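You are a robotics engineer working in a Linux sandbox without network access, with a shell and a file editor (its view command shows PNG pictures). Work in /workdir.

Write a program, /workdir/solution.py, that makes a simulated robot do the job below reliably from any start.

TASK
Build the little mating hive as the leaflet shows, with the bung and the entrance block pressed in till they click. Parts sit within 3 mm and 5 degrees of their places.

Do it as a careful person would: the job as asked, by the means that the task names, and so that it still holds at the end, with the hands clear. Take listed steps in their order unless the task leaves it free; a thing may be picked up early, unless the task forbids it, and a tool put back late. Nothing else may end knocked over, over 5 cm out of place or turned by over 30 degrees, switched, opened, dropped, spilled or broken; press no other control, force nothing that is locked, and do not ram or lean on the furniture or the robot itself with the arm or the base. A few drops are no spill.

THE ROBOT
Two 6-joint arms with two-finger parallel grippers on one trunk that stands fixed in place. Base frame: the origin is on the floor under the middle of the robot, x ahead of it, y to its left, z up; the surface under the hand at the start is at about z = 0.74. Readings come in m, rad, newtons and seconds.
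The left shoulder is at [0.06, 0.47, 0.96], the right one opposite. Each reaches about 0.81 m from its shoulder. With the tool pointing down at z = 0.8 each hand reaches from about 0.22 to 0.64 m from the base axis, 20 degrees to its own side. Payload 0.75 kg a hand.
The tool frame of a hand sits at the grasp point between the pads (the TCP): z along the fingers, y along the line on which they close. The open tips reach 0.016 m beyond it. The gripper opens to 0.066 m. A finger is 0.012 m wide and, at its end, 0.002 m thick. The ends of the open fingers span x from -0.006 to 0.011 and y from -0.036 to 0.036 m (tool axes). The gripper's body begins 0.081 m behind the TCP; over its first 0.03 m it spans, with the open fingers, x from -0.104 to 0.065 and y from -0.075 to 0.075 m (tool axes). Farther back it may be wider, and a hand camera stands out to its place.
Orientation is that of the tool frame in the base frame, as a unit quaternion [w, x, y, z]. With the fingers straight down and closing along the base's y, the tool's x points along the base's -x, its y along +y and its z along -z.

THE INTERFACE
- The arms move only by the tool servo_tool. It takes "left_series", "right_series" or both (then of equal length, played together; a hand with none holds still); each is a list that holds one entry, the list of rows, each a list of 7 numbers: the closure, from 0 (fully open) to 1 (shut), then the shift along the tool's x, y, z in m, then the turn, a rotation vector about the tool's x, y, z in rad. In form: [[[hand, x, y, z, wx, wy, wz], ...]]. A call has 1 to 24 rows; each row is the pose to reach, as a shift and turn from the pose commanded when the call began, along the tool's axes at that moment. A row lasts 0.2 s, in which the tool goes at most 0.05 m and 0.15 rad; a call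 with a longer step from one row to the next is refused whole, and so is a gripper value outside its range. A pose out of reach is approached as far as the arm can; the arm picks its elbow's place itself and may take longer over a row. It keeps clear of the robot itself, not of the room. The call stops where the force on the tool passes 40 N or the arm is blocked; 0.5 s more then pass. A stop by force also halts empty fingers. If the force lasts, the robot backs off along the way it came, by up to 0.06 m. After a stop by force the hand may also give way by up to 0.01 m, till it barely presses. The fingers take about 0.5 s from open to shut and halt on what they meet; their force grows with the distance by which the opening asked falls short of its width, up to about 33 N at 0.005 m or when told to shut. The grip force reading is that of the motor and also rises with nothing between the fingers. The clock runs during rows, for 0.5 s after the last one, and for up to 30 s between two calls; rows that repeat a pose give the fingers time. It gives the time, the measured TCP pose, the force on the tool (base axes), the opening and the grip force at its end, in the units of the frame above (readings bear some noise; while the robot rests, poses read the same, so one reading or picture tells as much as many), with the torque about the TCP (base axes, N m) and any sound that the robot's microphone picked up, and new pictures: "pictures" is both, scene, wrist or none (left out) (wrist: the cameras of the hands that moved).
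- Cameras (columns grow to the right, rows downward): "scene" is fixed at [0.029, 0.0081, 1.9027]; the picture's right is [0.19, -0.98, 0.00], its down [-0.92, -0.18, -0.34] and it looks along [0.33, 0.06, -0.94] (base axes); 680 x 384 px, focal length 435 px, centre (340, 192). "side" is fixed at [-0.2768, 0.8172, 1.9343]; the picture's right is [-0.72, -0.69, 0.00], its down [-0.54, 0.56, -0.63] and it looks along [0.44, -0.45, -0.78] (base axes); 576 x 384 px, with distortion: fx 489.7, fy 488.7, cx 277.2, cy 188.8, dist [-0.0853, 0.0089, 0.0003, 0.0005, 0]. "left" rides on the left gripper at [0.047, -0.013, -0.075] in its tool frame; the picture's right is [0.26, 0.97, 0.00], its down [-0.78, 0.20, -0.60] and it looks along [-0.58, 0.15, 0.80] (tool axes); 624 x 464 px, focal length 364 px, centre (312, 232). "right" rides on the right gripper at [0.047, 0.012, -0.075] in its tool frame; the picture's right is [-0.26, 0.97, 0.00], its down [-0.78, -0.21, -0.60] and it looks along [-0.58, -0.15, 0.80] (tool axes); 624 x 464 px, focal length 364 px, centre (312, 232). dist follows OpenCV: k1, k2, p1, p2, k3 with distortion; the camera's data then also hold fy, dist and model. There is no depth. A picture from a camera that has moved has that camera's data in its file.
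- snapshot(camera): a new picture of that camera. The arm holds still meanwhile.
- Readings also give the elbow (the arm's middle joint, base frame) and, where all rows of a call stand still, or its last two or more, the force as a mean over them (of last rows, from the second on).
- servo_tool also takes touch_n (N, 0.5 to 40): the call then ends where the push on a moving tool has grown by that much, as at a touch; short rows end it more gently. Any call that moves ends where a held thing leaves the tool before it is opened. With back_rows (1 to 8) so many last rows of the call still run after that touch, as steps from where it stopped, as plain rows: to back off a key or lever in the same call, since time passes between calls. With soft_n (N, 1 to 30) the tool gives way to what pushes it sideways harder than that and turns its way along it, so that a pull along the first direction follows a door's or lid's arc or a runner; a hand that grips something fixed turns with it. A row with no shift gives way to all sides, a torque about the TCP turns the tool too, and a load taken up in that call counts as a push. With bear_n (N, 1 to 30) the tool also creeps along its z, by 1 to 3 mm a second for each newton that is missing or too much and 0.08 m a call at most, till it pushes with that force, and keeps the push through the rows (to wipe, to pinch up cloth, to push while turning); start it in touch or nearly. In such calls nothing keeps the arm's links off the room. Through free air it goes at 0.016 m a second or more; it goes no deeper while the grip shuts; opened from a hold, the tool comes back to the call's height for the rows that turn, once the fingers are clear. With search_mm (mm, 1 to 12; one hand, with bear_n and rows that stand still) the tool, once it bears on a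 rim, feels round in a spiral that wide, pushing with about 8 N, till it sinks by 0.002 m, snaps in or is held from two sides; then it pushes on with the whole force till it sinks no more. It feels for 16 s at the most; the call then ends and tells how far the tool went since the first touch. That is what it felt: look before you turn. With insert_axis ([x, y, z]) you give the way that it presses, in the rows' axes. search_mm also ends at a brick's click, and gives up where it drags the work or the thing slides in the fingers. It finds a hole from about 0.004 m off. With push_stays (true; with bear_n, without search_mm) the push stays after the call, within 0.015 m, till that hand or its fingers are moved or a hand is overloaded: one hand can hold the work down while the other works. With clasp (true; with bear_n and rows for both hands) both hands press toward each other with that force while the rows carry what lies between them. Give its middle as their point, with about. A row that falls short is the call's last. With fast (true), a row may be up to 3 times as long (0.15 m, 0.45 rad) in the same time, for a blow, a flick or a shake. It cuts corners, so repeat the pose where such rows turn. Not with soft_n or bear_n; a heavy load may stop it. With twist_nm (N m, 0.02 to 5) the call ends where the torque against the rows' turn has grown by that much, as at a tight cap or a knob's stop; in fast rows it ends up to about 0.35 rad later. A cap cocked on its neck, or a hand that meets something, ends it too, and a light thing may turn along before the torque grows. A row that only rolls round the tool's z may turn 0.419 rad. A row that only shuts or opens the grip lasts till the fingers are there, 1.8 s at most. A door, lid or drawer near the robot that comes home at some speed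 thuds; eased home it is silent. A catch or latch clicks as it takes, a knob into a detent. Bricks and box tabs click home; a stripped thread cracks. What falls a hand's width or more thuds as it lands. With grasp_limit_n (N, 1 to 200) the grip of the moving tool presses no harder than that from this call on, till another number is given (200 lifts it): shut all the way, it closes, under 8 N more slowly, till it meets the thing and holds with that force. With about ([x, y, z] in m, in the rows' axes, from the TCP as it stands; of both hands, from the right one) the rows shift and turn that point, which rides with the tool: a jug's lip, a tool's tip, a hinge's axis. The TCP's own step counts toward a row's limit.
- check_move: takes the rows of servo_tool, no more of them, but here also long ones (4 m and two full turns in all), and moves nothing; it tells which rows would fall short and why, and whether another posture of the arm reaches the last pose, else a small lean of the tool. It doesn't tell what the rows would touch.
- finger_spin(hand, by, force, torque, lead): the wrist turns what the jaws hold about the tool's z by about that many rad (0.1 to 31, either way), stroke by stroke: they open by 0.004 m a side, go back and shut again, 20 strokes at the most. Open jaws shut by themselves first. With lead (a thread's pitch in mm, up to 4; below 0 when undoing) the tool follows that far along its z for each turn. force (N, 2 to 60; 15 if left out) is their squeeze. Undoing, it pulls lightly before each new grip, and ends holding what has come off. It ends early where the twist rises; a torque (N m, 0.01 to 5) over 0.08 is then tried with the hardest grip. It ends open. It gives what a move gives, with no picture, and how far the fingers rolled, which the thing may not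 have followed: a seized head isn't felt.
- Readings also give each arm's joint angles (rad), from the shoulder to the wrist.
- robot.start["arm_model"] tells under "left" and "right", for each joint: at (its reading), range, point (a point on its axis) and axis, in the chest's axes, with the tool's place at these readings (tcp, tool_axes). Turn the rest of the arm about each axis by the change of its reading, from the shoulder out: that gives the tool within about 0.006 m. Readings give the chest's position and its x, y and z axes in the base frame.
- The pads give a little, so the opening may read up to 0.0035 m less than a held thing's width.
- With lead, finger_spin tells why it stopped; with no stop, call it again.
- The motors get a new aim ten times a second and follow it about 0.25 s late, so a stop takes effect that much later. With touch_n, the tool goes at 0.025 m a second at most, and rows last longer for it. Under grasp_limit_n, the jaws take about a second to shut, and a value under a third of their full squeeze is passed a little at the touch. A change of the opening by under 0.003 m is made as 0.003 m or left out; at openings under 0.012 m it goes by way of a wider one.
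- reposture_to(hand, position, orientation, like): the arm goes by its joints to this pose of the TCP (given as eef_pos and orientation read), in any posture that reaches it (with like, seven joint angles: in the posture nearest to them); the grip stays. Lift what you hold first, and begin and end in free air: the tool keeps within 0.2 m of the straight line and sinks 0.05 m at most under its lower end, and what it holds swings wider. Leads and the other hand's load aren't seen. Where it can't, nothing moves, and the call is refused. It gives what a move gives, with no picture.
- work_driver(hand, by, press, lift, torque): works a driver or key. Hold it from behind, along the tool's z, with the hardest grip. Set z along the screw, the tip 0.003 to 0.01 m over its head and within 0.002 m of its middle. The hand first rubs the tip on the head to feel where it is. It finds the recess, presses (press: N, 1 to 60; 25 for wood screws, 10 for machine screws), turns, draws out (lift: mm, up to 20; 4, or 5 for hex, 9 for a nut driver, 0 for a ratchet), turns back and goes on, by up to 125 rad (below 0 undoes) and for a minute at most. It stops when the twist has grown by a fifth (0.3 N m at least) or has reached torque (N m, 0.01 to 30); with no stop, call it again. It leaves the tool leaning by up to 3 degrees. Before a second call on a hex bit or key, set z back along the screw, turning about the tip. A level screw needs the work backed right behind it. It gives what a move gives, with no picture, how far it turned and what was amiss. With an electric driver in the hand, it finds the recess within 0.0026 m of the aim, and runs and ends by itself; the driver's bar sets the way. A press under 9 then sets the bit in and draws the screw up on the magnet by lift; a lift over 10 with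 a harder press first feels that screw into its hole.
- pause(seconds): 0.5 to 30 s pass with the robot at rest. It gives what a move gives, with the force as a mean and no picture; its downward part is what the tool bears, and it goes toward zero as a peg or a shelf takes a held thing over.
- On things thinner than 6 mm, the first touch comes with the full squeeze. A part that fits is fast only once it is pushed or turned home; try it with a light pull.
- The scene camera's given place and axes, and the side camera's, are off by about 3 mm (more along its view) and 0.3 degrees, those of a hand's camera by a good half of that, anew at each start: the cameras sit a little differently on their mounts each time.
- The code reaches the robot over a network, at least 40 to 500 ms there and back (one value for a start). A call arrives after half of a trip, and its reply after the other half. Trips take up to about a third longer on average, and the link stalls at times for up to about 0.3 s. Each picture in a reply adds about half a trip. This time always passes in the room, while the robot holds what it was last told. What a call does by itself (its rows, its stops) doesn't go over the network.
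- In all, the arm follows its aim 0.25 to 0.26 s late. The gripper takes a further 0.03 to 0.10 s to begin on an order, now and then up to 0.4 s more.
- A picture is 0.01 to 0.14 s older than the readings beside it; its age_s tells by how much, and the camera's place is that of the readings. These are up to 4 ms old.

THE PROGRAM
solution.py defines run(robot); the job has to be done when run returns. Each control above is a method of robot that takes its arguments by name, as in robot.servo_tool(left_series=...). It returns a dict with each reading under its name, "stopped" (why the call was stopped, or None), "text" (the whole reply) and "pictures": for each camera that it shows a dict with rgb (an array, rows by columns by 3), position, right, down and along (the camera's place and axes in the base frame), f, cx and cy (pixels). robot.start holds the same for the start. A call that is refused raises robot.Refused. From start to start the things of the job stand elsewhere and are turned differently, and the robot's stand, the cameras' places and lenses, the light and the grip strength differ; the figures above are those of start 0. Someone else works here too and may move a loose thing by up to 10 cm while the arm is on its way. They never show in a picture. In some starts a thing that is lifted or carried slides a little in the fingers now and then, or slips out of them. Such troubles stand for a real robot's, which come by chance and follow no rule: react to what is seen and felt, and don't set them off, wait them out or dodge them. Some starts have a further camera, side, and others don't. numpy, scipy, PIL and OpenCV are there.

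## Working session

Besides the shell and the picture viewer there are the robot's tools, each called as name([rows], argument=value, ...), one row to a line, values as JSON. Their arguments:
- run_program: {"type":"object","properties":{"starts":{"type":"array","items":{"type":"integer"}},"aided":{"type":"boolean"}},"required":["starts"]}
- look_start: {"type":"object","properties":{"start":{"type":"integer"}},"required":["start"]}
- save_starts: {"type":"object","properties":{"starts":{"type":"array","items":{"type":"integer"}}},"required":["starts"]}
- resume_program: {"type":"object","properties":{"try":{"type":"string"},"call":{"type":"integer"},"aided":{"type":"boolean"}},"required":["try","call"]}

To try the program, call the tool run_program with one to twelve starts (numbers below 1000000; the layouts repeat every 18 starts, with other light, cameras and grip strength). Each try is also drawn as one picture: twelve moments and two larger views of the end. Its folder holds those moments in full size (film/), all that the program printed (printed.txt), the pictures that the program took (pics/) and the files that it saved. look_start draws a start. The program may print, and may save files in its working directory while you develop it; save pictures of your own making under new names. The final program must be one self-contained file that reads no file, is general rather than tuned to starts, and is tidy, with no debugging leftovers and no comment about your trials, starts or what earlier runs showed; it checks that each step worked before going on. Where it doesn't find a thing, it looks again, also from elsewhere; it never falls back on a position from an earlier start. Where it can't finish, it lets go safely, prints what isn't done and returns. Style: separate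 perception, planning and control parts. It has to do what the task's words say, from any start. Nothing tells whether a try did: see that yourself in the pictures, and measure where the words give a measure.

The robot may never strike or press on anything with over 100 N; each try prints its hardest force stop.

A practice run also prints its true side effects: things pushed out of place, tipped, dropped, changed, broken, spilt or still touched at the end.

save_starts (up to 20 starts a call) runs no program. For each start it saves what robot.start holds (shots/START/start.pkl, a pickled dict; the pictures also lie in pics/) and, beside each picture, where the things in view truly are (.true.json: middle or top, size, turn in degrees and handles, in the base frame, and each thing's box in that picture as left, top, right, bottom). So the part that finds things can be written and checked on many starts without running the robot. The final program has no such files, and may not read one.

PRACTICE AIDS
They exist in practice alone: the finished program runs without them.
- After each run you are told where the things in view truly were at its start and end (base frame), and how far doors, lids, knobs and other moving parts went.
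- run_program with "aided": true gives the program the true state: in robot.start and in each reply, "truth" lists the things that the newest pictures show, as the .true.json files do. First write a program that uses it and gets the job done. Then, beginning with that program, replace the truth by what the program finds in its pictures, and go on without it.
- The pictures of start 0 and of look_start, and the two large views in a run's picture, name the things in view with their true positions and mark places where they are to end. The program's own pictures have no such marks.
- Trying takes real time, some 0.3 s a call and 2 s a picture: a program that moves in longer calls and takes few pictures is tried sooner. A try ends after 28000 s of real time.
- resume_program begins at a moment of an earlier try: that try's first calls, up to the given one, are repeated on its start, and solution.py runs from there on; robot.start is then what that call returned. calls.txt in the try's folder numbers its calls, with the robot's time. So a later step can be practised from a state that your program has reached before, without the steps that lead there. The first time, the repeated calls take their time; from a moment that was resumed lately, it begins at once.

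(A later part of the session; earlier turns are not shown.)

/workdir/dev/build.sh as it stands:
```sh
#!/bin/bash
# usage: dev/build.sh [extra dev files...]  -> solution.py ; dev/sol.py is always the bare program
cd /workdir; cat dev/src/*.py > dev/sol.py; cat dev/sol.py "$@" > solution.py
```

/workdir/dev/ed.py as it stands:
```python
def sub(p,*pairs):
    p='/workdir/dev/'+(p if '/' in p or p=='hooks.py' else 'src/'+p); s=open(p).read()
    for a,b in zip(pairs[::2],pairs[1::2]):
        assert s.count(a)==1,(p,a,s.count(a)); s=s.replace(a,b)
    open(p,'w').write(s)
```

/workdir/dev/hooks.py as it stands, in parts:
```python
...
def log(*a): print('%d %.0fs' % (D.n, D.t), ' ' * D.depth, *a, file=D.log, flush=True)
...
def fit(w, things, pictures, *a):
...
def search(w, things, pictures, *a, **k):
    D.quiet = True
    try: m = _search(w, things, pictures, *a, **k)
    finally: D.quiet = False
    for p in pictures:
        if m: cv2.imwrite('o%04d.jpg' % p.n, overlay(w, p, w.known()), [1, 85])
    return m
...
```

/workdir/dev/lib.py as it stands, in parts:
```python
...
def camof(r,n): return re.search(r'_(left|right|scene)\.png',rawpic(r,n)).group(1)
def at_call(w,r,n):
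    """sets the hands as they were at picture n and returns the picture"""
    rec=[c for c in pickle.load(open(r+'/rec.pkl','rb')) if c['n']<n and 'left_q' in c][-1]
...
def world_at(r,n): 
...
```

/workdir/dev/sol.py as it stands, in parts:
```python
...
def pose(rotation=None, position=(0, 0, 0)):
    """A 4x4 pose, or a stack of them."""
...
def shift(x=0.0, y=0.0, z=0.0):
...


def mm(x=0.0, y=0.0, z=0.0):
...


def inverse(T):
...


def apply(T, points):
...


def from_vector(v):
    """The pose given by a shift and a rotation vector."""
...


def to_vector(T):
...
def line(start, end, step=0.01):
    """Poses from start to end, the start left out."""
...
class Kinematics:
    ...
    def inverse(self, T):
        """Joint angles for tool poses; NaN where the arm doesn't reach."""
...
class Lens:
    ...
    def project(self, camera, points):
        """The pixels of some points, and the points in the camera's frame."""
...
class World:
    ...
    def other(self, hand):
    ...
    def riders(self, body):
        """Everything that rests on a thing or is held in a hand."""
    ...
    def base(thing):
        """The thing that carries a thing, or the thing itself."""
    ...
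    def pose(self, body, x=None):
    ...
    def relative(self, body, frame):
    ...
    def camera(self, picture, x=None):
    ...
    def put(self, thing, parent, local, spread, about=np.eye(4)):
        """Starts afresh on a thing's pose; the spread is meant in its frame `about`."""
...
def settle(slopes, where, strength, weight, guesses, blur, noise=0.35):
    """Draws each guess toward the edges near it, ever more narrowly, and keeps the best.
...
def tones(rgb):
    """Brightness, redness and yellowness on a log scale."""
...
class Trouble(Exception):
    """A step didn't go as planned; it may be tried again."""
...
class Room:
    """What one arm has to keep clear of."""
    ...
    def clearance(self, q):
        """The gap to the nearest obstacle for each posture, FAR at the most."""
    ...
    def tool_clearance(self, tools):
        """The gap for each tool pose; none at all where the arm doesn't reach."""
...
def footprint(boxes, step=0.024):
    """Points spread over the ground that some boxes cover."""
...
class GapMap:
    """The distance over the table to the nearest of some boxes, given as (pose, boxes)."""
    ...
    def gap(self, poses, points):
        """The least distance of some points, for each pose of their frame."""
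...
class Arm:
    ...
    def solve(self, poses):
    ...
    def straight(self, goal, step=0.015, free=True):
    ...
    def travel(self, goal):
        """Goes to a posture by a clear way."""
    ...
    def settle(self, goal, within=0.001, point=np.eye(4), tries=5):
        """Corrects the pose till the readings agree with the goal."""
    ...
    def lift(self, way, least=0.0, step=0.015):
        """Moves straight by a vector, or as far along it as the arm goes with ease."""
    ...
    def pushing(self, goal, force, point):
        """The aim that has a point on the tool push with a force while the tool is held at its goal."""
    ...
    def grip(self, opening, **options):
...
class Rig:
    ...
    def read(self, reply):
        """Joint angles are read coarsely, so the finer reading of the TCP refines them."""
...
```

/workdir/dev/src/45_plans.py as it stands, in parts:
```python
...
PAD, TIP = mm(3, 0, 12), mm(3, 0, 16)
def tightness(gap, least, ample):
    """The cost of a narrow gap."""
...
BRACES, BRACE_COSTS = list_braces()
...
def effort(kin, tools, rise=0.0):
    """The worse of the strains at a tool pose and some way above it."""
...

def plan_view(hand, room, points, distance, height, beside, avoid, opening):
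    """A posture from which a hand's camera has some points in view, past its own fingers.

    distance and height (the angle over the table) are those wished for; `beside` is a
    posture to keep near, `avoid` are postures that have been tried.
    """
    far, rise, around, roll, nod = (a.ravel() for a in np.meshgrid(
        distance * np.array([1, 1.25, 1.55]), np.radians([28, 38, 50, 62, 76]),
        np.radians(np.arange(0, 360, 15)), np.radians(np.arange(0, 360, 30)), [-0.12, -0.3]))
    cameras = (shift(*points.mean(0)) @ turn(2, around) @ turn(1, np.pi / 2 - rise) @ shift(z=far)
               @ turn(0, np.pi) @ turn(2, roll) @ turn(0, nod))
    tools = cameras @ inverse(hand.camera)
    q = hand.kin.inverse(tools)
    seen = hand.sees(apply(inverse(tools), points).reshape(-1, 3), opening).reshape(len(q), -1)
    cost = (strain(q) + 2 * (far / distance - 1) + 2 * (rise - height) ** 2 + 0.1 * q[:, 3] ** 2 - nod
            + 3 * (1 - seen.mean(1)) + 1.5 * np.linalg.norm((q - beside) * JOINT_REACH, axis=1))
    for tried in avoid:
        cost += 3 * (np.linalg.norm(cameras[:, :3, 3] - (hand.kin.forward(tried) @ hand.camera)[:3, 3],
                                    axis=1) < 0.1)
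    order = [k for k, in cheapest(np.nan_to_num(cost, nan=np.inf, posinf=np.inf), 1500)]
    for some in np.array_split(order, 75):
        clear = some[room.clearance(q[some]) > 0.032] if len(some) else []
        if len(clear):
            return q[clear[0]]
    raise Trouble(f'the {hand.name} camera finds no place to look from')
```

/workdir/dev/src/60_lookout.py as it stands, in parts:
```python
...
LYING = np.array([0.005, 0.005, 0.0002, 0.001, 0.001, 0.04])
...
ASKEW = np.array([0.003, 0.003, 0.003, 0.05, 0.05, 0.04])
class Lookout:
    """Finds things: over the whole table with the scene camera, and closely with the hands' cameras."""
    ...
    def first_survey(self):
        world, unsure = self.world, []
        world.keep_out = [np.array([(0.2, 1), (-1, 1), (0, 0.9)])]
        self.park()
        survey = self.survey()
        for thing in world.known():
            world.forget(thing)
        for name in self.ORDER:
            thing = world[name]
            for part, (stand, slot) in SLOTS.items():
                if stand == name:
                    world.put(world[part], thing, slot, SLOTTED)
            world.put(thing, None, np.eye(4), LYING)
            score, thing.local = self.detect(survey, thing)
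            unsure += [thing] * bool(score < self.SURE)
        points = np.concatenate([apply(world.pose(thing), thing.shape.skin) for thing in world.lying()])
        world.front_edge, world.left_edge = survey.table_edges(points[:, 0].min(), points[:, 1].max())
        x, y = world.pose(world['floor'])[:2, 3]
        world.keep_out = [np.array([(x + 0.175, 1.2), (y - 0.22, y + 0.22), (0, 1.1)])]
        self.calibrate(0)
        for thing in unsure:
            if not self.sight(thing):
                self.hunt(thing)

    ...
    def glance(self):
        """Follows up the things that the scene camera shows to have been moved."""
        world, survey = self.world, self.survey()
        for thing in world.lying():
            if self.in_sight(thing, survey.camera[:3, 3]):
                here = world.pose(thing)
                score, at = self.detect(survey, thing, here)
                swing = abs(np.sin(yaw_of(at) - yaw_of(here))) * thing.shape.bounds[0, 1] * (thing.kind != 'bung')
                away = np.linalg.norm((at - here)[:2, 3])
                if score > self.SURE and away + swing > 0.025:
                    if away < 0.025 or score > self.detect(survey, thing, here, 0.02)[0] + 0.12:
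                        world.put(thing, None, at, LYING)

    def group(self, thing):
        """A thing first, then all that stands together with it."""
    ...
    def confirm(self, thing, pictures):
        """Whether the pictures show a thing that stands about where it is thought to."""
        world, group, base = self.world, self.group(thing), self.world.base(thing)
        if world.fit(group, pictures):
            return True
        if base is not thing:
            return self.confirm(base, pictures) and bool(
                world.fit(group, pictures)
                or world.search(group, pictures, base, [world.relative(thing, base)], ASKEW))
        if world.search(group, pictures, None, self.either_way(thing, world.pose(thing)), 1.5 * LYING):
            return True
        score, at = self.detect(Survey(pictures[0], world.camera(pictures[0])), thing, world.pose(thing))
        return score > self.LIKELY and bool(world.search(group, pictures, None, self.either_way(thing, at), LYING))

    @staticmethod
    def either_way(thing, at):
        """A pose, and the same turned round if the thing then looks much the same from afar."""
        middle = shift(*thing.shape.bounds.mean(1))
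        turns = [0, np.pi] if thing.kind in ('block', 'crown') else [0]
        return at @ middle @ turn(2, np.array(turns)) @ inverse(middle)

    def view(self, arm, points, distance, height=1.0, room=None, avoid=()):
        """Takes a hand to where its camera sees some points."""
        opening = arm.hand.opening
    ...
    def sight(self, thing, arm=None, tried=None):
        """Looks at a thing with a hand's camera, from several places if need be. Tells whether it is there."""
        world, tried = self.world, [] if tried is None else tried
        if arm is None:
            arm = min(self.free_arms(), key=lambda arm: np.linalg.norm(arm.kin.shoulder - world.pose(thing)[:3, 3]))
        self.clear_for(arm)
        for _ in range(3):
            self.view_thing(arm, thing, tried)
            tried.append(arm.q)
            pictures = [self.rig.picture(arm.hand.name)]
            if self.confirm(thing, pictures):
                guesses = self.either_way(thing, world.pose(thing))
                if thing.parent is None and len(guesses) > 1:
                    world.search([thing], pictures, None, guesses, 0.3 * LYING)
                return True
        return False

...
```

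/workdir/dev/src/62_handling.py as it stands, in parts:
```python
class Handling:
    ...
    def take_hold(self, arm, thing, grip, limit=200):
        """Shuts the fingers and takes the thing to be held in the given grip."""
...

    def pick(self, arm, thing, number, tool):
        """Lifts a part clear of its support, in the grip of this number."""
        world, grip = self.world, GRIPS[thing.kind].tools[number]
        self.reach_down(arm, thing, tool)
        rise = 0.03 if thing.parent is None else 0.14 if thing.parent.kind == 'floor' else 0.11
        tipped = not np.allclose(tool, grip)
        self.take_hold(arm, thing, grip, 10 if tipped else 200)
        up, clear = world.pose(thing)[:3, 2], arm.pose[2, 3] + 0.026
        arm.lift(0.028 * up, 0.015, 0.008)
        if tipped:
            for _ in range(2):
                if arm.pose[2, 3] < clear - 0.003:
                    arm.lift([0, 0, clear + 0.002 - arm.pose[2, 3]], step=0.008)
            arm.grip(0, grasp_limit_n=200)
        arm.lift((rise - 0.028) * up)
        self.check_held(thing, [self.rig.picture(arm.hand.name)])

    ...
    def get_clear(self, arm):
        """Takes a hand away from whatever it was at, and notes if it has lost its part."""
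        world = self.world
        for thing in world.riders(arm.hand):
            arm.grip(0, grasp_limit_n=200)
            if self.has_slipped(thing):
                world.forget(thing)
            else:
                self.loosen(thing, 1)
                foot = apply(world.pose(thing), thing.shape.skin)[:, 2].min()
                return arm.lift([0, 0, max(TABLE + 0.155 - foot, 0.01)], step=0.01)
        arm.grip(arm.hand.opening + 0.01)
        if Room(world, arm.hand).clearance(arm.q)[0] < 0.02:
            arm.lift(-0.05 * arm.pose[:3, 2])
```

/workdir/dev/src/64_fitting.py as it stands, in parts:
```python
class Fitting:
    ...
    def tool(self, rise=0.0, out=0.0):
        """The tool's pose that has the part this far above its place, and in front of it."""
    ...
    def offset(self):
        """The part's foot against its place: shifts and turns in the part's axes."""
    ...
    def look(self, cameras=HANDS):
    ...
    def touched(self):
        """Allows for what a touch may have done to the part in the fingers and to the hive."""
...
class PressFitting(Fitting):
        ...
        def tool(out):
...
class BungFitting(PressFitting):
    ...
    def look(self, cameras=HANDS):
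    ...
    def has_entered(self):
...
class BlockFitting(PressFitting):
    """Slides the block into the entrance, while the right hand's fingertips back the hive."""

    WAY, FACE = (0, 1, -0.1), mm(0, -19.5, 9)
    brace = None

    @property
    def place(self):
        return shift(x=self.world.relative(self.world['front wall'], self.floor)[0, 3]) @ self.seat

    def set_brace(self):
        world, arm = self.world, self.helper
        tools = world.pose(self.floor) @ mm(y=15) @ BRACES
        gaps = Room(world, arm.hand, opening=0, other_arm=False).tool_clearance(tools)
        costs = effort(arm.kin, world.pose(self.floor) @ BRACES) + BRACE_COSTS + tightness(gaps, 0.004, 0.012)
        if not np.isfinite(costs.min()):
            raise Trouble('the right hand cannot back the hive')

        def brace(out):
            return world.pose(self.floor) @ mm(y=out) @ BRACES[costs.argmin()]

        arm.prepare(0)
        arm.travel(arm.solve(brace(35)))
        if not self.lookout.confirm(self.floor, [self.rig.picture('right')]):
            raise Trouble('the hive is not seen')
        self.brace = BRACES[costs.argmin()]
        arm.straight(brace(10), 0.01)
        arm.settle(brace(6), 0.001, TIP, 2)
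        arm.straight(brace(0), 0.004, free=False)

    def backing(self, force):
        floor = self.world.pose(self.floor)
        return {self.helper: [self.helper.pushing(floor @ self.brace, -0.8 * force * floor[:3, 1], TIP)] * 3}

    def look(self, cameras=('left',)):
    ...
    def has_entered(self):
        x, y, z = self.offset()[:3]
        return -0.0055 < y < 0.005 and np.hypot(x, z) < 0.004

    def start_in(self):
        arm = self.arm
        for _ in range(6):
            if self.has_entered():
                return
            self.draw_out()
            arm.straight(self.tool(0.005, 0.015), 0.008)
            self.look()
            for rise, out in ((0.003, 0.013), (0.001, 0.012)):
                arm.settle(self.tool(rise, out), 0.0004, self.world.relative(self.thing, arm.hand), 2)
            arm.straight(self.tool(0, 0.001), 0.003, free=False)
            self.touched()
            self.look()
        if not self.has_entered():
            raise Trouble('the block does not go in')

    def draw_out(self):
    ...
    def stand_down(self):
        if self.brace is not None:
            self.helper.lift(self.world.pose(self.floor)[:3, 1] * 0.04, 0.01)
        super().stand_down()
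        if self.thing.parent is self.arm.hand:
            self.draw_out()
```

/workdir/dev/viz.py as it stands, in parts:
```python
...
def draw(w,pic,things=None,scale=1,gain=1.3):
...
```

```bash
cd /workdir/dev; cat ed.py; cat lib.py | head -60; python3 st_tip.py 2>/dev/null | tail -30
```

```text
def sub(p,*pairs):
    p='/workdir/dev/'+(p if '/' in p or p=='hooks.py' else 'src/'+p); s=open(p).read()
    for a,b in zip(pairs[::2],pairs[1::2]):
        assert s.count(a)==1,(p,a,s.count(a)); s=s.replace(a,b)
    open(p,'w').write(s)
from viz import *
import sys,zlib,io
def loads(f):
    u = pickle.Unpickler(io.BytesIO(zlib.decompress(open(f,'rb').read()))); u.persistent_load = lambda k: None if k in('robot','plan') else SHAPES[k]; return u.load()
def rawpic(r,n):
    calls=[l.split() for l in open(r+'/calls.txt')]
    snaps=[int(c[0]) for c in calls if 'snapshot' in c]
    fs=[f for f in sorted(glob.glob(r+'/pics/*.png'),key=lambda f:int(os.path.basename(f).split('_')[0])) if not os.path.basename(f).startswith('000')]
    return fs[len(fs)-len(snaps)+snaps.index(n)] if len(fs)>=len(snaps) else fs[snaps.index(n)-len(snaps)]
import re
def camof(r,n): return re.search(r'_(left|right|scene)\.png',rawpic(r,n)).group(1)
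def at_call(w,r,n):
    """sets the hands as they were at picture n and returns the picture"""
    rec=[c for c in pickle.load(open(r+'/rec.pkl','rb')) if c['n']<n and 'left_q' in c][-1]
    for h in w.hands.values(): h.q=rec[h.name+'_q'];h.opening=rec[h.name+'_width']
    h=w.hands.get(camof(r,n))
    if h: w.age(h)
    return Picture(load(rawpic(r,n)),h)
def world_at(r,n): 
    w=loads(r+'/%s.pkl'%n); return w[1].world if isinstance(w,tuple) else w
024_start25 left back wall tilt -22 [ 3.9 -5.4] 24.1/9 z+0 | 21.1/7 z+16 | 16.2/31 z+22 | 16.2/31 z+104 | 16.2/32 z+104
024_start25 left left wall tilt 6 [-0.4  0.7] 8.3/18 z+0 | 8.1/18 z+21 | 8.1/18 z+22 | 8.1/18 z+105 | 8.1/18 z+109
024_start26 left back wall tilt -11 [-0.4  1.1] 19.5/9 z+0 | 16.9/9 z+25 | 16.4/25 z+27 | 16.4/25 z+109 | 16.4/25 z+111
024_start27 left back wall tilt 6 [-0.9  0. ] 17.9/9 z+0 | 16.8/9 z+23 | 16.2/28 z+25 | 16.2/27 z+90 | 16.2/27 z+94
024_start31 left back wall tilt 17 [-2.8 -2.5] 22.8/8 z+0 | 18.6/8 z+18 | 16.3/30 z+24 | 16.3/29 z+107 | 16.3/29 z+109
025_start2 left back wall tilt -6 [-0.1 -0.6] 17.6/4 z+0 | 17.1/2 z+24 | 16.2/34 z+26 | 16.2/33 z+107 | 16.2/33 z+110
025_start25 left back wall tilt -22 [ 3.2 -3.9] 24.4/5 z+0 | 12.4/0 z+26 | 0.0/0 z+25 | 0.0/0 z+25 | 10.0/0 z+25
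025_start26 left back wall tilt -12 [ 2.7 -2.1] 21.1/5 z+0 | 20.3/2 z+21 | 20.3/2 z+26 | 16.4/23 z+35 | 16.4/23 z+117
025_start26 left front wall tilt -6 [ 0.5 -1.3] 17.7/5 z+0 | 16.9/2 z+24 | 16.9/2 z+27 | 16.4/25 z+28 | 16.4/25 z+110
025_start3 left back wall tilt -12 [ 2.6 -2.7] 19.8/3 z+0 | 19.0/2 z+19 | 0.0/26 z+32 | 0.0/26 z+32 | 0.0/26 z+32
025_start31 left back wall tilt 17 [-3.3 -3.8] 22.4/6 z+0 | 6.1/0 z+29 | 0.0/6 z+28 | 0.0/6 z+28 | 9.9/0 z+28
025_start33 left feeder tilt -12 [ 1.  -1.7] 7.2/14 z+0 | 6.1/3 z+22 | 6.1/2 z+29 | 4.9/27 z+31 | 4.9/27 z+34
025_start33 right roof tilt 6 [-1.2 -1.5] 23.2/5 z+0 | 22.4/3 z+16 | 22.0/2 z+26 | 21.7/26 z+28 | 21.7/27 z+25
025_start6 left back wall tilt -6 [2.3 0.3] 17.5/3 z+0 | 16.8/2 z+25 | 16.4/33 z+26 | 16.4/33 z+108 | 16.4/33 z+112
026_start16 left back wall tilt 6 [-0.9 -2.6] 17.6/9 z+0 | 16.9/8 z+20 | 16.7/9 z+28 | 16.4/28 z+31 | 16.4/28 z+111
026_start25 left back wall tilt -22 [ 3.5 -4.1] 24.4/8 z+0 | 16.9/7 z+20 | 16.6/9 z+28 | 16.2/30 z+29 | 16.2/30 z+107
026_start25 left front wall tilt 12 [-2.3 -2.8] 18.9/9 z+0 | 16.8/9 z+21 | 16.6/9 z+26 | 16.3/31 z+31 | 16.3/30 z+112
026_start3 left back wall tilt -12 [ 2.3 -2.5] 19.6/9 z+0 | 16.8/10 z+20 | 16.8/9 z+27 | 16.4/29 z+30 | 16.4/30 z+112
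026_start3 right roof tilt 6 [ 0.2 -1.4] 22.8/10 z+0 | 21.8/8 z+14 | 21.8/8 z+25 | 21.6/32 z+27 | 21.6/32 z+27
026_start31 left back wall tilt 17 [-2.6 -3.8] 22.8/9 z+0 | 16.7/9 z+20 | 16.7/8 z+30 | 16.3/28 z+31 | 16.3/28 z+110
026_start31 left front wall tilt -6 [1.3 0.2] 17.5/9 z+0 | 16.7/7 z+22 | 16.7/10 z+28 | 16.3/30 z+31 | 16.3/28 z+113
026_start31 right roof tilt 6 [-0.5 -0.4] 22.8/9 z+0 | 22.0/10 z+14 | 22.0/10 z+21 | 22.0/9 z+28 | 21.7/30 z+29
027_start21 left back wall tilt -12 [ 2.5 -2.4] 20.1/7 z+0 | 17.3/8 z+18 | 16.7/8 z+28 | 16.3/25 z+28 | 16.3/25 z+107
027_start24 left back wall tilt -6 [ 0.6 -0.7] 17.3/8 z+0 | 16.7/8 z+22 | 16.7/8 z+27 | 16.5/26 z+30 | 16.5/26 z+109
027_start34 left back wall tilt -12 [ 1.  -1.9] 19.7/8 z+0 | 17.7/8 z+22 | 16.7/9 z+31 | 16.3/25 z+32 | 16.3/25 z+110
027_start35 left feeder tilt -12 [ 1.3 -0.4] 7.0/23 z+0 | 5.6/11 z+22 | 5.6/10 z+25 | 5.0/33 z+26 | 5.0/33 z+31
027_start41 left back wall tilt 22 [-3.1 -4.1] 23.8/9 z+0 | 15.5/0 z+20 | 0.0/26 z+20 | 0.0/26 z+20 | 0.0/26 z+20
027_start49 left back wall tilt 17 [-2.4 -3.4] 22.3/8 z+0 | 16.8/9 z+21 | 16.8/8 z+32 | 16.3/26 z+32 | 16.3/26 z+108
027_start49 left front wall tilt 6 [-0.4 -2.3] 17.5/8 z+0 | 16.8/9 z+26 | 16.3/27 z+29 | 16.3/27 z+110 | 16.3/26 z+112
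027_start49 right roof tilt 6 [-1.5 -2.3] 22.9/8 z+0 | 21.9/8 z+16 | 21.9/9 z+24 | 21.6/29 z+28 | 21.6/28 z+28
```

```bash
cd /workdir/dev; cp -r src /workdir/dev/src_027; cat > e28.py <<'EOF'
from ed import sub
sub('62_handling.py',
'''        tipped = not np.allclose(tool, grip)
        self.take_hold(arm, thing, grip, 10 if tipped else 200)
        up, clear = world.pose(thing)[:3, 2], arm.pose[2, 3] + 0.026
        arm.lift(0.028 * up, 0.015, 0.008)
        if tipped:
            for _ in range(2):
                if arm.pose[2, 3] < clear - 0.003:
                    arm.lift([0, 0, clear + 0.002 - arm.pose[2, 3]], step=0.008)
            arm.grip(0, grasp_limit_n=200)
        arm.lift((rise - 0.028) * up)
''',
'''        if np.allclose(tool, grip):
            self.take_hold(arm, thing, grip)
            arm.lift([0, 0, 0.028], 0.015, 0.008)
        else:
            self.ease_out(arm, thing, tool, grip)
        arm.lift((rise - 0.028) * world.pose(thing)[:3, 2])
''',
'''    def pick(self, arm, thing, number, tool):
''',
'''    def ease_out(self, arm, thing, tool, grip):
        """Lifts a part with the hand tipped: the grip stays light till the part has swung into line."""
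        at, slotted, clear = self.world.pose(thing), thing.parent is self.world['rack'], arm.pose[2, 3] + 0.026
        self.take_hold(arm, thing, grip, 10)
        if slotted:
            pad, wrist = (grip @ PAD)[:3, 3], arm.kin.HAND + PAD[2, 3]
            foot, lean = shift(*pad[:2]), to_vector(tool @ inverse(grip)) * [0, 0, 0, 1, 1, 1]
            leaning = shift(z=0.012) @ foot @ from_vector(lean * wrist / (wrist + pad[2])) @ inverse(foot)
            arm.straight(at @ leaning @ grip, 0.003, free=False)
        arm.lift((0.016 if slotted else 0.028) * self.world.pose(thing)[:3, 2], 0.004, 0.008)
        for _ in range(2):
            if arm.pose[2, 3] < clear - 0.003:
                arm.lift([0, 0, clear + 0.002 - arm.pose[2, 3]], step=0.008)
        arm.grip(0, grasp_limit_n=200)

    def pick(self, arm, thing, number, tool):
''',
'''        if Room(world, arm.hand).clearance(arm.q)[0] < 0.02:
            arm.lift(-0.05 * arm.pose[:3, 2])
''',
'''        room = Room(world, arm.hand)
        if room.clearance(arm.q)[0] < 0.02:
            arm.lift(plan_retreat(room, arm.pose))
''')
sub('45_plans.py',
'''def plan_view(hand''',
'''def plan_retreat(room, tool):
    """The way out for a hand: back along its fingers, or more upward if something is behind it."""
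    def merit(share):
        gaps = room.tool_clearance(shift(*np.outer(way(share), [0.2, 0.4, 0.7, 1])) @ tool)
        return np.minimum(gaps[gaps > -1], 0.015).min(initial=0.015) - 0.004 * share

    def way(share):
        return 0.05 * (share * np.array([0, 0, 1]) - (1 - share) * tool[:3, 2])

    return way(max((0, 0.5, 1), key=merit))


def plan_view(hand''')
sub('64_fitting.py',
'''    WAY, FACE = (0, 1, -0.1), mm(0, -19.5, 9)
''',
'''    WAY, FACE = (0, 1, -0.1), mm(0, -19.5, 9)
    STAND_OFF = mm(0, 20, 35)
''',
'''        tools = world.pose(self.floor) @ mm(y=15) @ BRACES
        gaps = Room(world, arm.hand, opening=0, other_arm=False).tool_clearance(tools)
        costs = effort(arm.kin, world.pose(self.floor) @ BRACES) + BRACE_COSTS + tightness(gaps, 0.004, 0.012)
''',
'''        floor, room = world.pose(self.floor), Room(world, arm.hand, self.lookout.group(self.floor), 0, other_arm=False)
        gaps = np.min([room.tool_clearance(floor @ off @ BRACES) for off in (np.eye(4), mm(y=10), self.STAND_OFF)], 0)
        costs = effort(arm.kin, floor @ BRACES) + BRACE_COSTS + 2 * tightness(gaps, 0.003, 0.025)
''',
'''        arm.travel(arm.solve(brace(35)))
''',
'''        arm.travel(arm.solve(floor @ self.STAND_OFF @ BRACES[costs.argmin()]))
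''',
'''        floor = self.world.pose(self.floor)
        return {self.helper: [self.helper.pushing(floor @ self.brace, -0.8 * force * floor[:3, 1], TIP)] * 3}
''',
'''        floor = self.world.pose(self.floor)
        return {self.helper: [self.helper.pushing(floor @ self.brace, -min(0.75 * force, 18) * floor[:3, 1], TIP)] * 3}
''',
'''        return -0.0055 < y < 0.005 and np.hypot(x, z) < 0.004

    def start_in(self):
        arm = self.arm
        for _ in range(6):
            if self.has_entered():
                return
            self.draw_out()
            arm.straight(self.tool(0.005, 0.015), 0.008)
            self.look()
            for rise, out in ((0.003, 0.013), (0.001, 0.012)):
                arm.settle(self.tool(rise, out), 0.0004, self.world.relative(self.thing, arm.hand), 2)
            arm.straight(self.tool(0, 0.001), 0.003, free=False)
            self.touched()
            self.look()
        if not self.has_entered():
            raise Trouble('the block does not go in')
''',
'''        return -0.0055 < y < 0.005 and abs(x) < 0.004 and abs(z) < 0.006

    def slide_in(self, sideways):
        """Sets the block down on the sill and slides it along that into the entrance."""
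        arm = self.arm
        self.draw_out()
        self.aside = shift(sideways)
        arm.straight(self.tool(0.006, 0.015), 0.008)
        self.look()
        for rise, out in ((0.004, 0.012), (0.003, 0.0105)):
            arm.settle(self.tool(rise, out), 0.0004, self.world.relative(self.thing, arm.hand), 2)
        for rise, out in ((-0.003, 0.0095), (-0.002, 0.001)):
            arm.straight(self.tool(rise, out), 0.003, free=False)
        self.touched()
        self.look()

    def start_in(self):
        for sideways in self.SIDEWAYS[1:]:
            if not self.has_entered():
                self.slide_in(sideways)
        if not self.has_entered():
            raise Trouble('the block does not go in')
        self.aside = shift(*self.offset()[:3] * [1, 0, 1])
''',
'''            self.helper.lift(self.world.pose(self.floor)[:3, 1] * 0.04, 0.01)
''',
'''            self.helper.lift(self.world.pose(self.floor)[:3, :3] @ self.STAND_OFF[:3, 3], step=0.01)
''')
sub('60_lookout.py',
'''if thing.kind in ('block', 'crown') else''', '''if thing.kind in ('block', 'crown', 'holder') else''',
'''            if self.confirm(thing, pictures):
                guesses = self.either_way(thing, world.pose(thing))
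                if thing.parent is None and len(guesses) > 1:
                    world.search([thing], pictures, None, guesses, 0.3 * LYING)
                return True
''',
'''            base = world.base(thing)
            if len(self.either_way(base, np.eye(4))) > 1 and self.confirm(base, pictures):
                world.search(self.group(base), pictures, None, self.either_way(base, world.pose(base)), 0.3 * LYING)
                if base is thing:
                    return True
            if self.confirm(thing, pictures):
                return True
''')
EOF
python3 e28.py; ./build.sh; cat viz.py | head -30; grep -n "sight excluder\|sight frame\|sight holder" ../runs/027_start19/log.txt ../runs/027_start21/log.txt | head -40
```

```text
from sol import *
from pics import load,run as rundir,mosaic
import glob,pickle,os
np.set_printoptions(suppress=True,linewidth=200,precision=1)
def draw(w,pic,things=None,scale=1,gain=1.3):
    im=np.clip(cv2.resize(pic.rgb,None,fx=scale,fy=scale,interpolation=cv2.INTER_CUBIC)*gain,0,255).astype('u1');C=w.camera(pic)
    for t in things or w.known():
        m,h,o=w.outline(t,pic,w.x)
        for a,b in zip(pic.project(C,m-h*.7)[0],pic.project(C,m+h*.7)[0]): cv2.line(im,tuple((((a+.5)*scale-.5)*16).astype(int)),tuple((((b+.5)*scale-.5)*16).astype(int)),(0,255,255),1,cv2.LINE_AA,4)
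    return im
def readq(kin,o,h):
    q=np.array(o[h+'_joint angles'])[[0,1,3,4,5,6]];T=pose(Rotation.from_quat(o[h+'_orientation'],scalar_first=True).as_matrix(),o[h+'_eef_pos'])
    W=np.repeat([1/.0001,1/.0006],3);A=np.vstack([kin.jacobian(q)*W[:,None],np.eye(6)/.0005])
    return q+np.linalg.lstsq(A,np.r_[W*difference(T,kin.forward(q)),np.zeros(6)],rcond=None)[0]
../runs/027_start19/log.txt:18:17 57s  sight holder
../runs/027_start19/log.txt:691:692 1050s   sight excluder right
../runs/027_start19/log.txt:720:713 1097s   sight excluder right
../runs/027_start19/log.txt:762:737 1166s   sight excluder right
../runs/027_start19/log.txt:783:748 1195s   sight excluder right
../runs/027_start19/log.txt:822:772 1262s   sight excluder right
../runs/027_start19/log.txt:843:783 1292s   sight excluder right
../runs/027_start21/log.txt:252:376 644s   sight excluder right
../runs/027_start21/log.txt:287:435 733s   sight frame 1 right
../runs/027_start21/log.txt:322:498 829s   sight frame 2 right
../runs/027_start21/log.txt:357:559 919s   sight frame 3 right
../runs/027_start21/log.txt:370:565 936s   sight holder right
../runs/027_start21/log.txt:384:575 962s    sight holder
../runs/027_start21/log.txt:392:582 980s   sight frame 3 right
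../runs/027_start21/log.txt:405:588 997s   sight holder right
../runs/027_start21/log.txt:417:598 1023s    sight holder
../runs/027_start21/log.txt:435:619 1082s   sight frame 3 right
../runs/027_start21/log.txt:448:625 1100s   sight holder right
../runs/027_start21/log.txt:460:636 1130s    sight holder
../runs/027_start21/log.txt:468:643 1148s   sight frame 3 right
../runs/027_start21/log.txt:481:649 1165s   sight holder right
../runs/027_start21/log.txt:493:659 1192s    sight holder
../runs/027_start21/log.txt:511:680 1250s   sight frame 3 right
../runs/027_start21/log.txt:524:686 1267s   sight holder right
../runs/027_start21/log.txt:536:697 1297s    sight holder
../runs/027_start21/log.txt:544:704 1315s   sight frame 3 right
../runs/027_start21/log.txt:557:710 1333s   sight holder right
../runs/027_start21/log.txt:569:720 1360s    sight holder
```

```bash
cd /workdir/dev; cat > e28b.py <<'EOF'
from ed import sub
sub('60_lookout.py',
'''                or world.search(group, pictures, base, [world.relative(thing, base)], ASKEW))
        if world.search(group, pictures, None, self.either_way(thing, world.pose(thing)), 1.5 * LYING):
            return True
''',
'''                or world.search(group, pictures, base, [world.relative(thing, base)], ASKEW)
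                or self.follow_riders(base, pictures) and world.fit(group, pictures))
        if (world.search(group, pictures, None, self.either_way(thing, world.pose(thing)), 1.5 * LYING)
                or self.follow_riders(thing, pictures)):
            return True
''',
'''    @staticmethod
    def either_way(''',
'''    def follow_riders(self, stand, pictures):
        """Finds a stand by its own edges, then the parts that have been pushed along in it."""
        world = self.world
        if stand.kind not in ('rack', 'holder') or not world.fit([stand], pictures):
            return False
        pushed = [part for part in world.riders(stand) if not world.fit([part], pictures)]
        while pushed:
            part = pushed.pop()
            taken = GapMap([(world.pose(other), other.shape.bulk) for other in world.riders(stand)
                            if other is not part and other not in pushed])
            guesses = shift(x=np.linspace(-0.04, 0.04, 11)) @ world.relative(part, stand)
            free = taken.gap(world.pose(stand) @ guesses, footprint(part.shape.bulk)) > -0.005
            world.search([part], pictures, stand, guesses[free], ASKEW * [1, 0.5, 0.2, 0.3, 0.5, 1.5])
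        return bool(world.fit(self.group(stand), pictures))

    @staticmethod
    def either_way(''')
EOF
python3 e28b.py; ./build.sh; cat > t_hold.py <<'EOF'
from lib import *
import time
for r in sorted(glob.glob('../runs/02[67]_start*')):
    L=open(r+'/log.txt').read().split('\n'); ck=None
    for i,l in enumerate(L):
        if 'CHECKPOINT' in l: ck=int(l.split()[0])
        if ('sight excluder' in l or 'sight frame 3' in l) and 'CHECKPOINT' in L[i-3]+L[i-2]+L[i-4]:
            n=int(re.search(r'\[(\d+)\]',L[i+1]).group(1))
            w=world_at(r,'ck%04d'%ck); p=[at_call(w,r,n)]
            lo=Lookout.__new__(Lookout); lo.world=w; h=w['holder']; t0=time.time()
            ok=lo.confirm(h,p); sc=[]
            for g in lo.either_way(h,w.pose(h)):
                x,P,loc=w.x.copy(),w.P.copy(),h.local
                sc.append(w.search(lo.group(h),p,None,[g],0.3*LYING)); w.x,w.P,h.local=x,P,loc
            print(r[8:],n,l.split(None,2)[2],ok,np.round(sc),'%.0fs'%(time.time()-t0),[int(w.relative(t,h)[0,3]*1e3) for t in w.riders(h)],flush=True)
EOF
timeout 550 python3 t_hold.py
```

```text
026_start10 369 sight excluder right True [113. 106.] 1s [94, 46, 0, -47, -93]
026_start10 549 sight frame 3 right True [95.  0.] 0s [-47, -94]
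026_start11 378 sight excluder right True [141. 119.] 1s [94, 47, 0, -47, -94]
026_start11 559 sight frame 3 right True [109.   0.] 0s [-47, -94]
026_start14 393 sight excluder right True [122. 107.] 1s [94, 47, 0, -47, -94]
026_start14 582 sight frame 3 right True [101.   0.] 0s [-47, -94]
026_start25 423 sight excluder right True [112. 101.] 1s [94, 47, 0, -47, -93]
026_start25 607 sight frame 3 right True [118.   0.] 0s [-46, -94]
026_start3 425 sight excluder right True [112.  97.] 1s [94, 47, 0, -47, -94]
026_start3 606 sight frame 3 right True [103.   0.] 0s [-47, -95]
026_start31 577 sight excluder right True [130. 115.] 1s [94, 47, 0, -47, -94]
026_start31 779 sight frame 3 right True [132.   0.] 0s [-47, -94]Traceback (most recent call last):
  File "/workdir/dev/t_hold.py", line 8, in <module>
    n=int(re.search(r'\[(\d+)\]',L[i+1]).group(1))
          ^^^^^^^^^^^^^^^^^^^^^^^^^^^^^^^^^^^^
AttributeError: 'NoneType' object has no attribute 'group'
```

```bash
cd /workdir/dev; cat > t_hold2.py <<'EOF'
from lib import *
ims=[]
for r in sorted(glob.glob('../runs/02[3-7]_start*')):
    if not os.path.exists(r+'/log.txt'): continue
    L=open(r+'/log.txt').read().split('\n'); ck=None
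    for i,l in enumerate(L):
        if 'CHECKPOINT' in l: ck=int(l.split()[0])
        if 'sight excluder' in l:
            try:
                n=int(re.search(r'\[(\d+)\]',' '.join(L[i+1:i+4])).group(1))
                w=world_at(r,'ck%04d'%ck); p=[at_call(w,r,n)]
                lo=Lookout.__new__(Lookout); lo.world=w; h=w['holder']
                ok=lo.confirm(h,p); sc=[]
            except Exception as e: print(r,e); break
            for g in lo.either_way(h,w.pose(h)):
                x,P,loc=w.x.copy(),w.P.copy(),h.local
                sc.append(w.search(lo.group(h),p,None,[g],0.3*LYING)); w.x,w.P,h.local=x,P,loc
            out=[]
            for t in ('excluder','frame 1','frame 2'):
                pts=apply(w.pose(w[t]),np.c_[np.zeros(9),np.linspace(-.045,.045,9),np.zeros(9)])
                px=p[0].project(w.camera(p[0]),pts)[0].round().astype(int); k=((px>2)&(px<p[0].size-3)).all(1)
                c=np.median(p[0].rgb[px[k,1],px[k,0]],axis=0); out.append('%s %.2f'%(c.astype(int),tones(c)[1:].sum()))
            print(r[8:],n,ok,np.round(sc),*out,flush=True)
            break
EOF
timeout 550 python3 t_hold2.py
```

```text
023_start0 336 True [119. 116.] [246 244 241] 0.06 [250 239 211] 0.49 [-9223372036854775808 -9223372036854775808 -9223372036854775808] nan
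023_start4 389 True [127. 109.] [218 207 197] 0.29 [197 150 116] 1.49 [36 29 27] 0.65
024_start27 370 True [145. 112.] [196 203 204] -0.11 [184 155 129] 1.00 [195 167 141] 0.92
025_start12 393 True [132. 100.] [230 215 208] 0.29 [211 161 126] 1.46 [223 173 136] 1.40
025_start2 367 True [134. 105.] [249 240 228] 0.25 [230 179 141] 1.39 [240 195 154] 1.26
025_start26 419 True [133. 106.] [209 193 183] 0.38 [200 150 118] 1.49 [209 161 126] 1.43
025_start33 372 True [112.  93.] [209 205 202] 0.10 [195 157 125] 1.25 [-9223372036854775808 -9223372036854775808 -9223372036854775808] nan
025_start6 437 True [139. 114.] [254 249 242] 0.14 [252 213 165] 1.21 [255 227 182] 0.97
026_start10 369 True [113. 106.] [229 218 208] 0.28 [217 167 131] 1.43 [235 186 147] 1.34
026_start11 378 True [141. 119.] [243 229 221] 0.27 [207 157 123] 1.47 [203 157 122] 1.44
026_start14 393 True [122. 107.] [203 194 183] 0.30 [188 147 112] 1.45 [32 28 25] 0.55
026_start25 423 True [112. 101.] [195 209 217] -0.31 [160 142 117] 0.87 [202 180 157] 0.72
026_start3 425 True [112.  97.] [213 212 213] 0.00 [202 164 136] 1.12 [139 114  96] 1.02
026_start31 577 True [130. 115.] [227 226 224] 0.04 [200 162 131] 1.20 [39 35 32] 0.46
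027_start19 695 True [89. 97.] [224 196 155] 1.05 [224 213 174] 0.72 [34 24 14] 1.82
027_start21 379 True [87. 61.] [205 196 192] 0.19 [176 138 107] 1.39 [203 162 129] 1.28
027_start24 462 True [125. 115.] [253 248 250] 0.03 [219 167 136] 1.35 [45 37 35] 0.60
027_start30 396 True [113. 104.] [197 189 189] 0.12 [180 140 113] 1.30 [30 27 24] 0.49
027_start34 414 True [120. 106.] [206 197 197] 0.13 [176 138 109] 1.34 [30 25 23] 0.58
027_start35 355 True [121.  99.] [253 242 232] 0.25 [236 186 142] 1.44 [244 193 149] 1.41
027_start49 507 True [129. 112.] [194 182 176] 0.28 [161 123  97] 1.41 [31 24 22] 0.74
numpy/_core/fromnumeric.py:3860: RuntimeWarning: Mean of empty slice.
  return _methods._mean(a, axis=axis, dtype=dtype,
numpy/_core/_methods.py:136: RuntimeWarning: invalid value encountered in divide
  ret = um.true_divide(
/workdir/dev/t_hold2.py:22: RuntimeWarning: invalid value encountered in cast
  c=np.median(p[0].rgb[px[k,1],px[k,0]],axis=0); out.append('%s %.2f'%(c.astype(int),tones(c)[1:].sum()))
```

```bash
cd /workdir/dev; cat > e28c.py <<'EOF'
from ed import sub
sub('60_lookout.py',
'''            base = world.base(thing)
            if len(self.either_way(base, np.eye(4))) > 1 and self.confirm(base, pictures):
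                world.search(self.group(base), pictures, None, self.either_way(base, world.pose(base)), 0.3 * LYING)
                if base is thing:
                    return True
            if self.confirm(thing, pictures):
                return True
''','''            if self.confirm(thing, pictures):
                guesses = self.either_way(thing, world.pose(thing))
                if thing.parent is None and len(guesses) > 1:
                    world.search(self.group(thing), pictures, None, guesses, 0.3 * LYING)
                return True
''',
'''bool(score < self.SURE)''', '''bool(score < self.SURE or name == 'holder')''',
'''                        world.put(thing, None, at, LYING)

    def group''','''                        at = max(self.either_way(thing, at), key=lambda guess: guess[:3, 0] @ here[:3, 0])
                        world.put(thing, None, at, LYING)

    def group''')
EOF
python3 e28c.py; ./build.sh; grep -n "sight holder" ../runs/02[3-7]*/log.txt | awk -F: '$2<40' ; cat > t_hold3.py <<'EOF'
from lib import *
import time
def test(r,ck,n,flip=False):
    w=world_at(r,ck); p=[at_call(w,r,n)]
    lo=Lookout.__new__(Lookout); lo.world=w; h=w['holder']; t0=time.time()
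    ok=lo.confirm(w[flip] if flip else h,p); sc=[]
    for g in lo.either_way(h,w.pose(h)):
        x,P,loc=w.x.copy(),w.P.copy(),h.local
        sc.append(w.search(lo.group(h),p,None,[g],0.3*LYING)); w.x,w.P,h.local=x,P,loc
    print(r[8:],n,ok,np.round(sc),'%.0fs'%(time.time()-t0),[(to_vector(w.relative(t,h))[[0,1,5]]*[1e3,1e3,57]) for t in w.riders(h)],flush=True)
    return draw(w,p[0],lo.group(h))
r='../runs/027_start21'
L=open(r+'/log.txt').read().split('\n')[356:384]
ns=sorted({int(m.group(1)) for l in L if (m:=re.search(r'\[(\d+)\]',l))}); print(ns)
ck=sorted(glob.glob(r+'/ck055*'))[-1][-10:-4]
ims=[test(r,ck,n,'frame 3') for n in ns if camof(r,n)!='scene']
cv2.imwrite('/workdir/view/w.png',np.hstack(ims[:2])[...,::-1])
r='../runs/027_start19'; print(open(r+'/log.txt').read().split('\n')[17:22])
EOF
timeout 550 python3 t_hold3.py
```

```text
../runs/027_start19/log.txt:18:17 57s  sight holder
[561, 563, 565, 567, 569, 571]
027_start21 561 True [48.  0.] 4s [array([-28.8,  -2.1,  -8.6]), array([-94.1,   1. ,   0. ])]
027_start21 563 True [45.  0.] 7s [array([-28.7,  -2.1,  -8.8]), array([-94.1,   0.9,   0.3])]
027_start21 565 False [42.  0.] 6s [array([-46.5,   0.7,   0.1]), array([-44.8,  -2.1,  -8.2])]
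027_start21 567 False [48.  0.] 6s [array([-46.4,   0.8,   0. ]), array([-45. ,  -2. ,  -8.1])]
027_start21 569 True [90.  0.] 5s [array([-29.2,  -2.3,  -8.5]), array([-44.6,  -2.1,  -8.6])]
027_start21 571 True [71.  0.] 4s [array([-27.9,  -1.7,  -8.7]), array([-93.9,   1.1,   0. ])]
['17 57s  sight holder', '20 66s   fit holder [20] 0.82 chi 24/24 ho0.94x105 ex0.73x32 fr0.83x39 fr0.93x42 fr0.94x60 fr0.65x125 ', '20 66s  sight floor', '22 72s   fit floor [22] 0.88 chi 0/6 fl0.88x352 ', '22 72s  sight crown']
```

View /workdir/view/w.png

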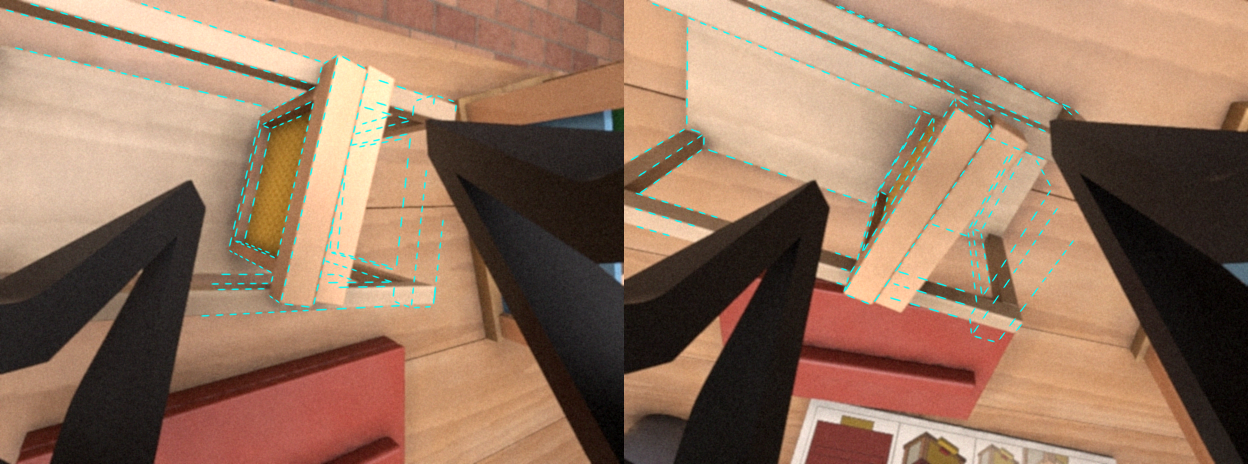

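```bash
cd /workdir/dev; python3 - <<'EOF'
from ed import sub
sub('60_lookout.py','np.linspace(-0.04, 0.04, 11)','np.linspace(-0.06, 0.06, 15)')
EOF
cat mk.sh; ./mk.sh
```

```text
#!/bin/bash
# usage: dev/mk.sh [runs/X/ckNNNN.pkl [STOP name]]  -> solution.py with hooks
cd /workdir; dev/build.sh dev/hooks.py
if [ -n "$1" ]; then echo "RESUME = '$(base64 -w0 $1)'" >> solution.py; fi
if [ -n "$2" ]; then echo "STOP = '$2'" >> solution.py; fi
python -m py_compile solution.py
```

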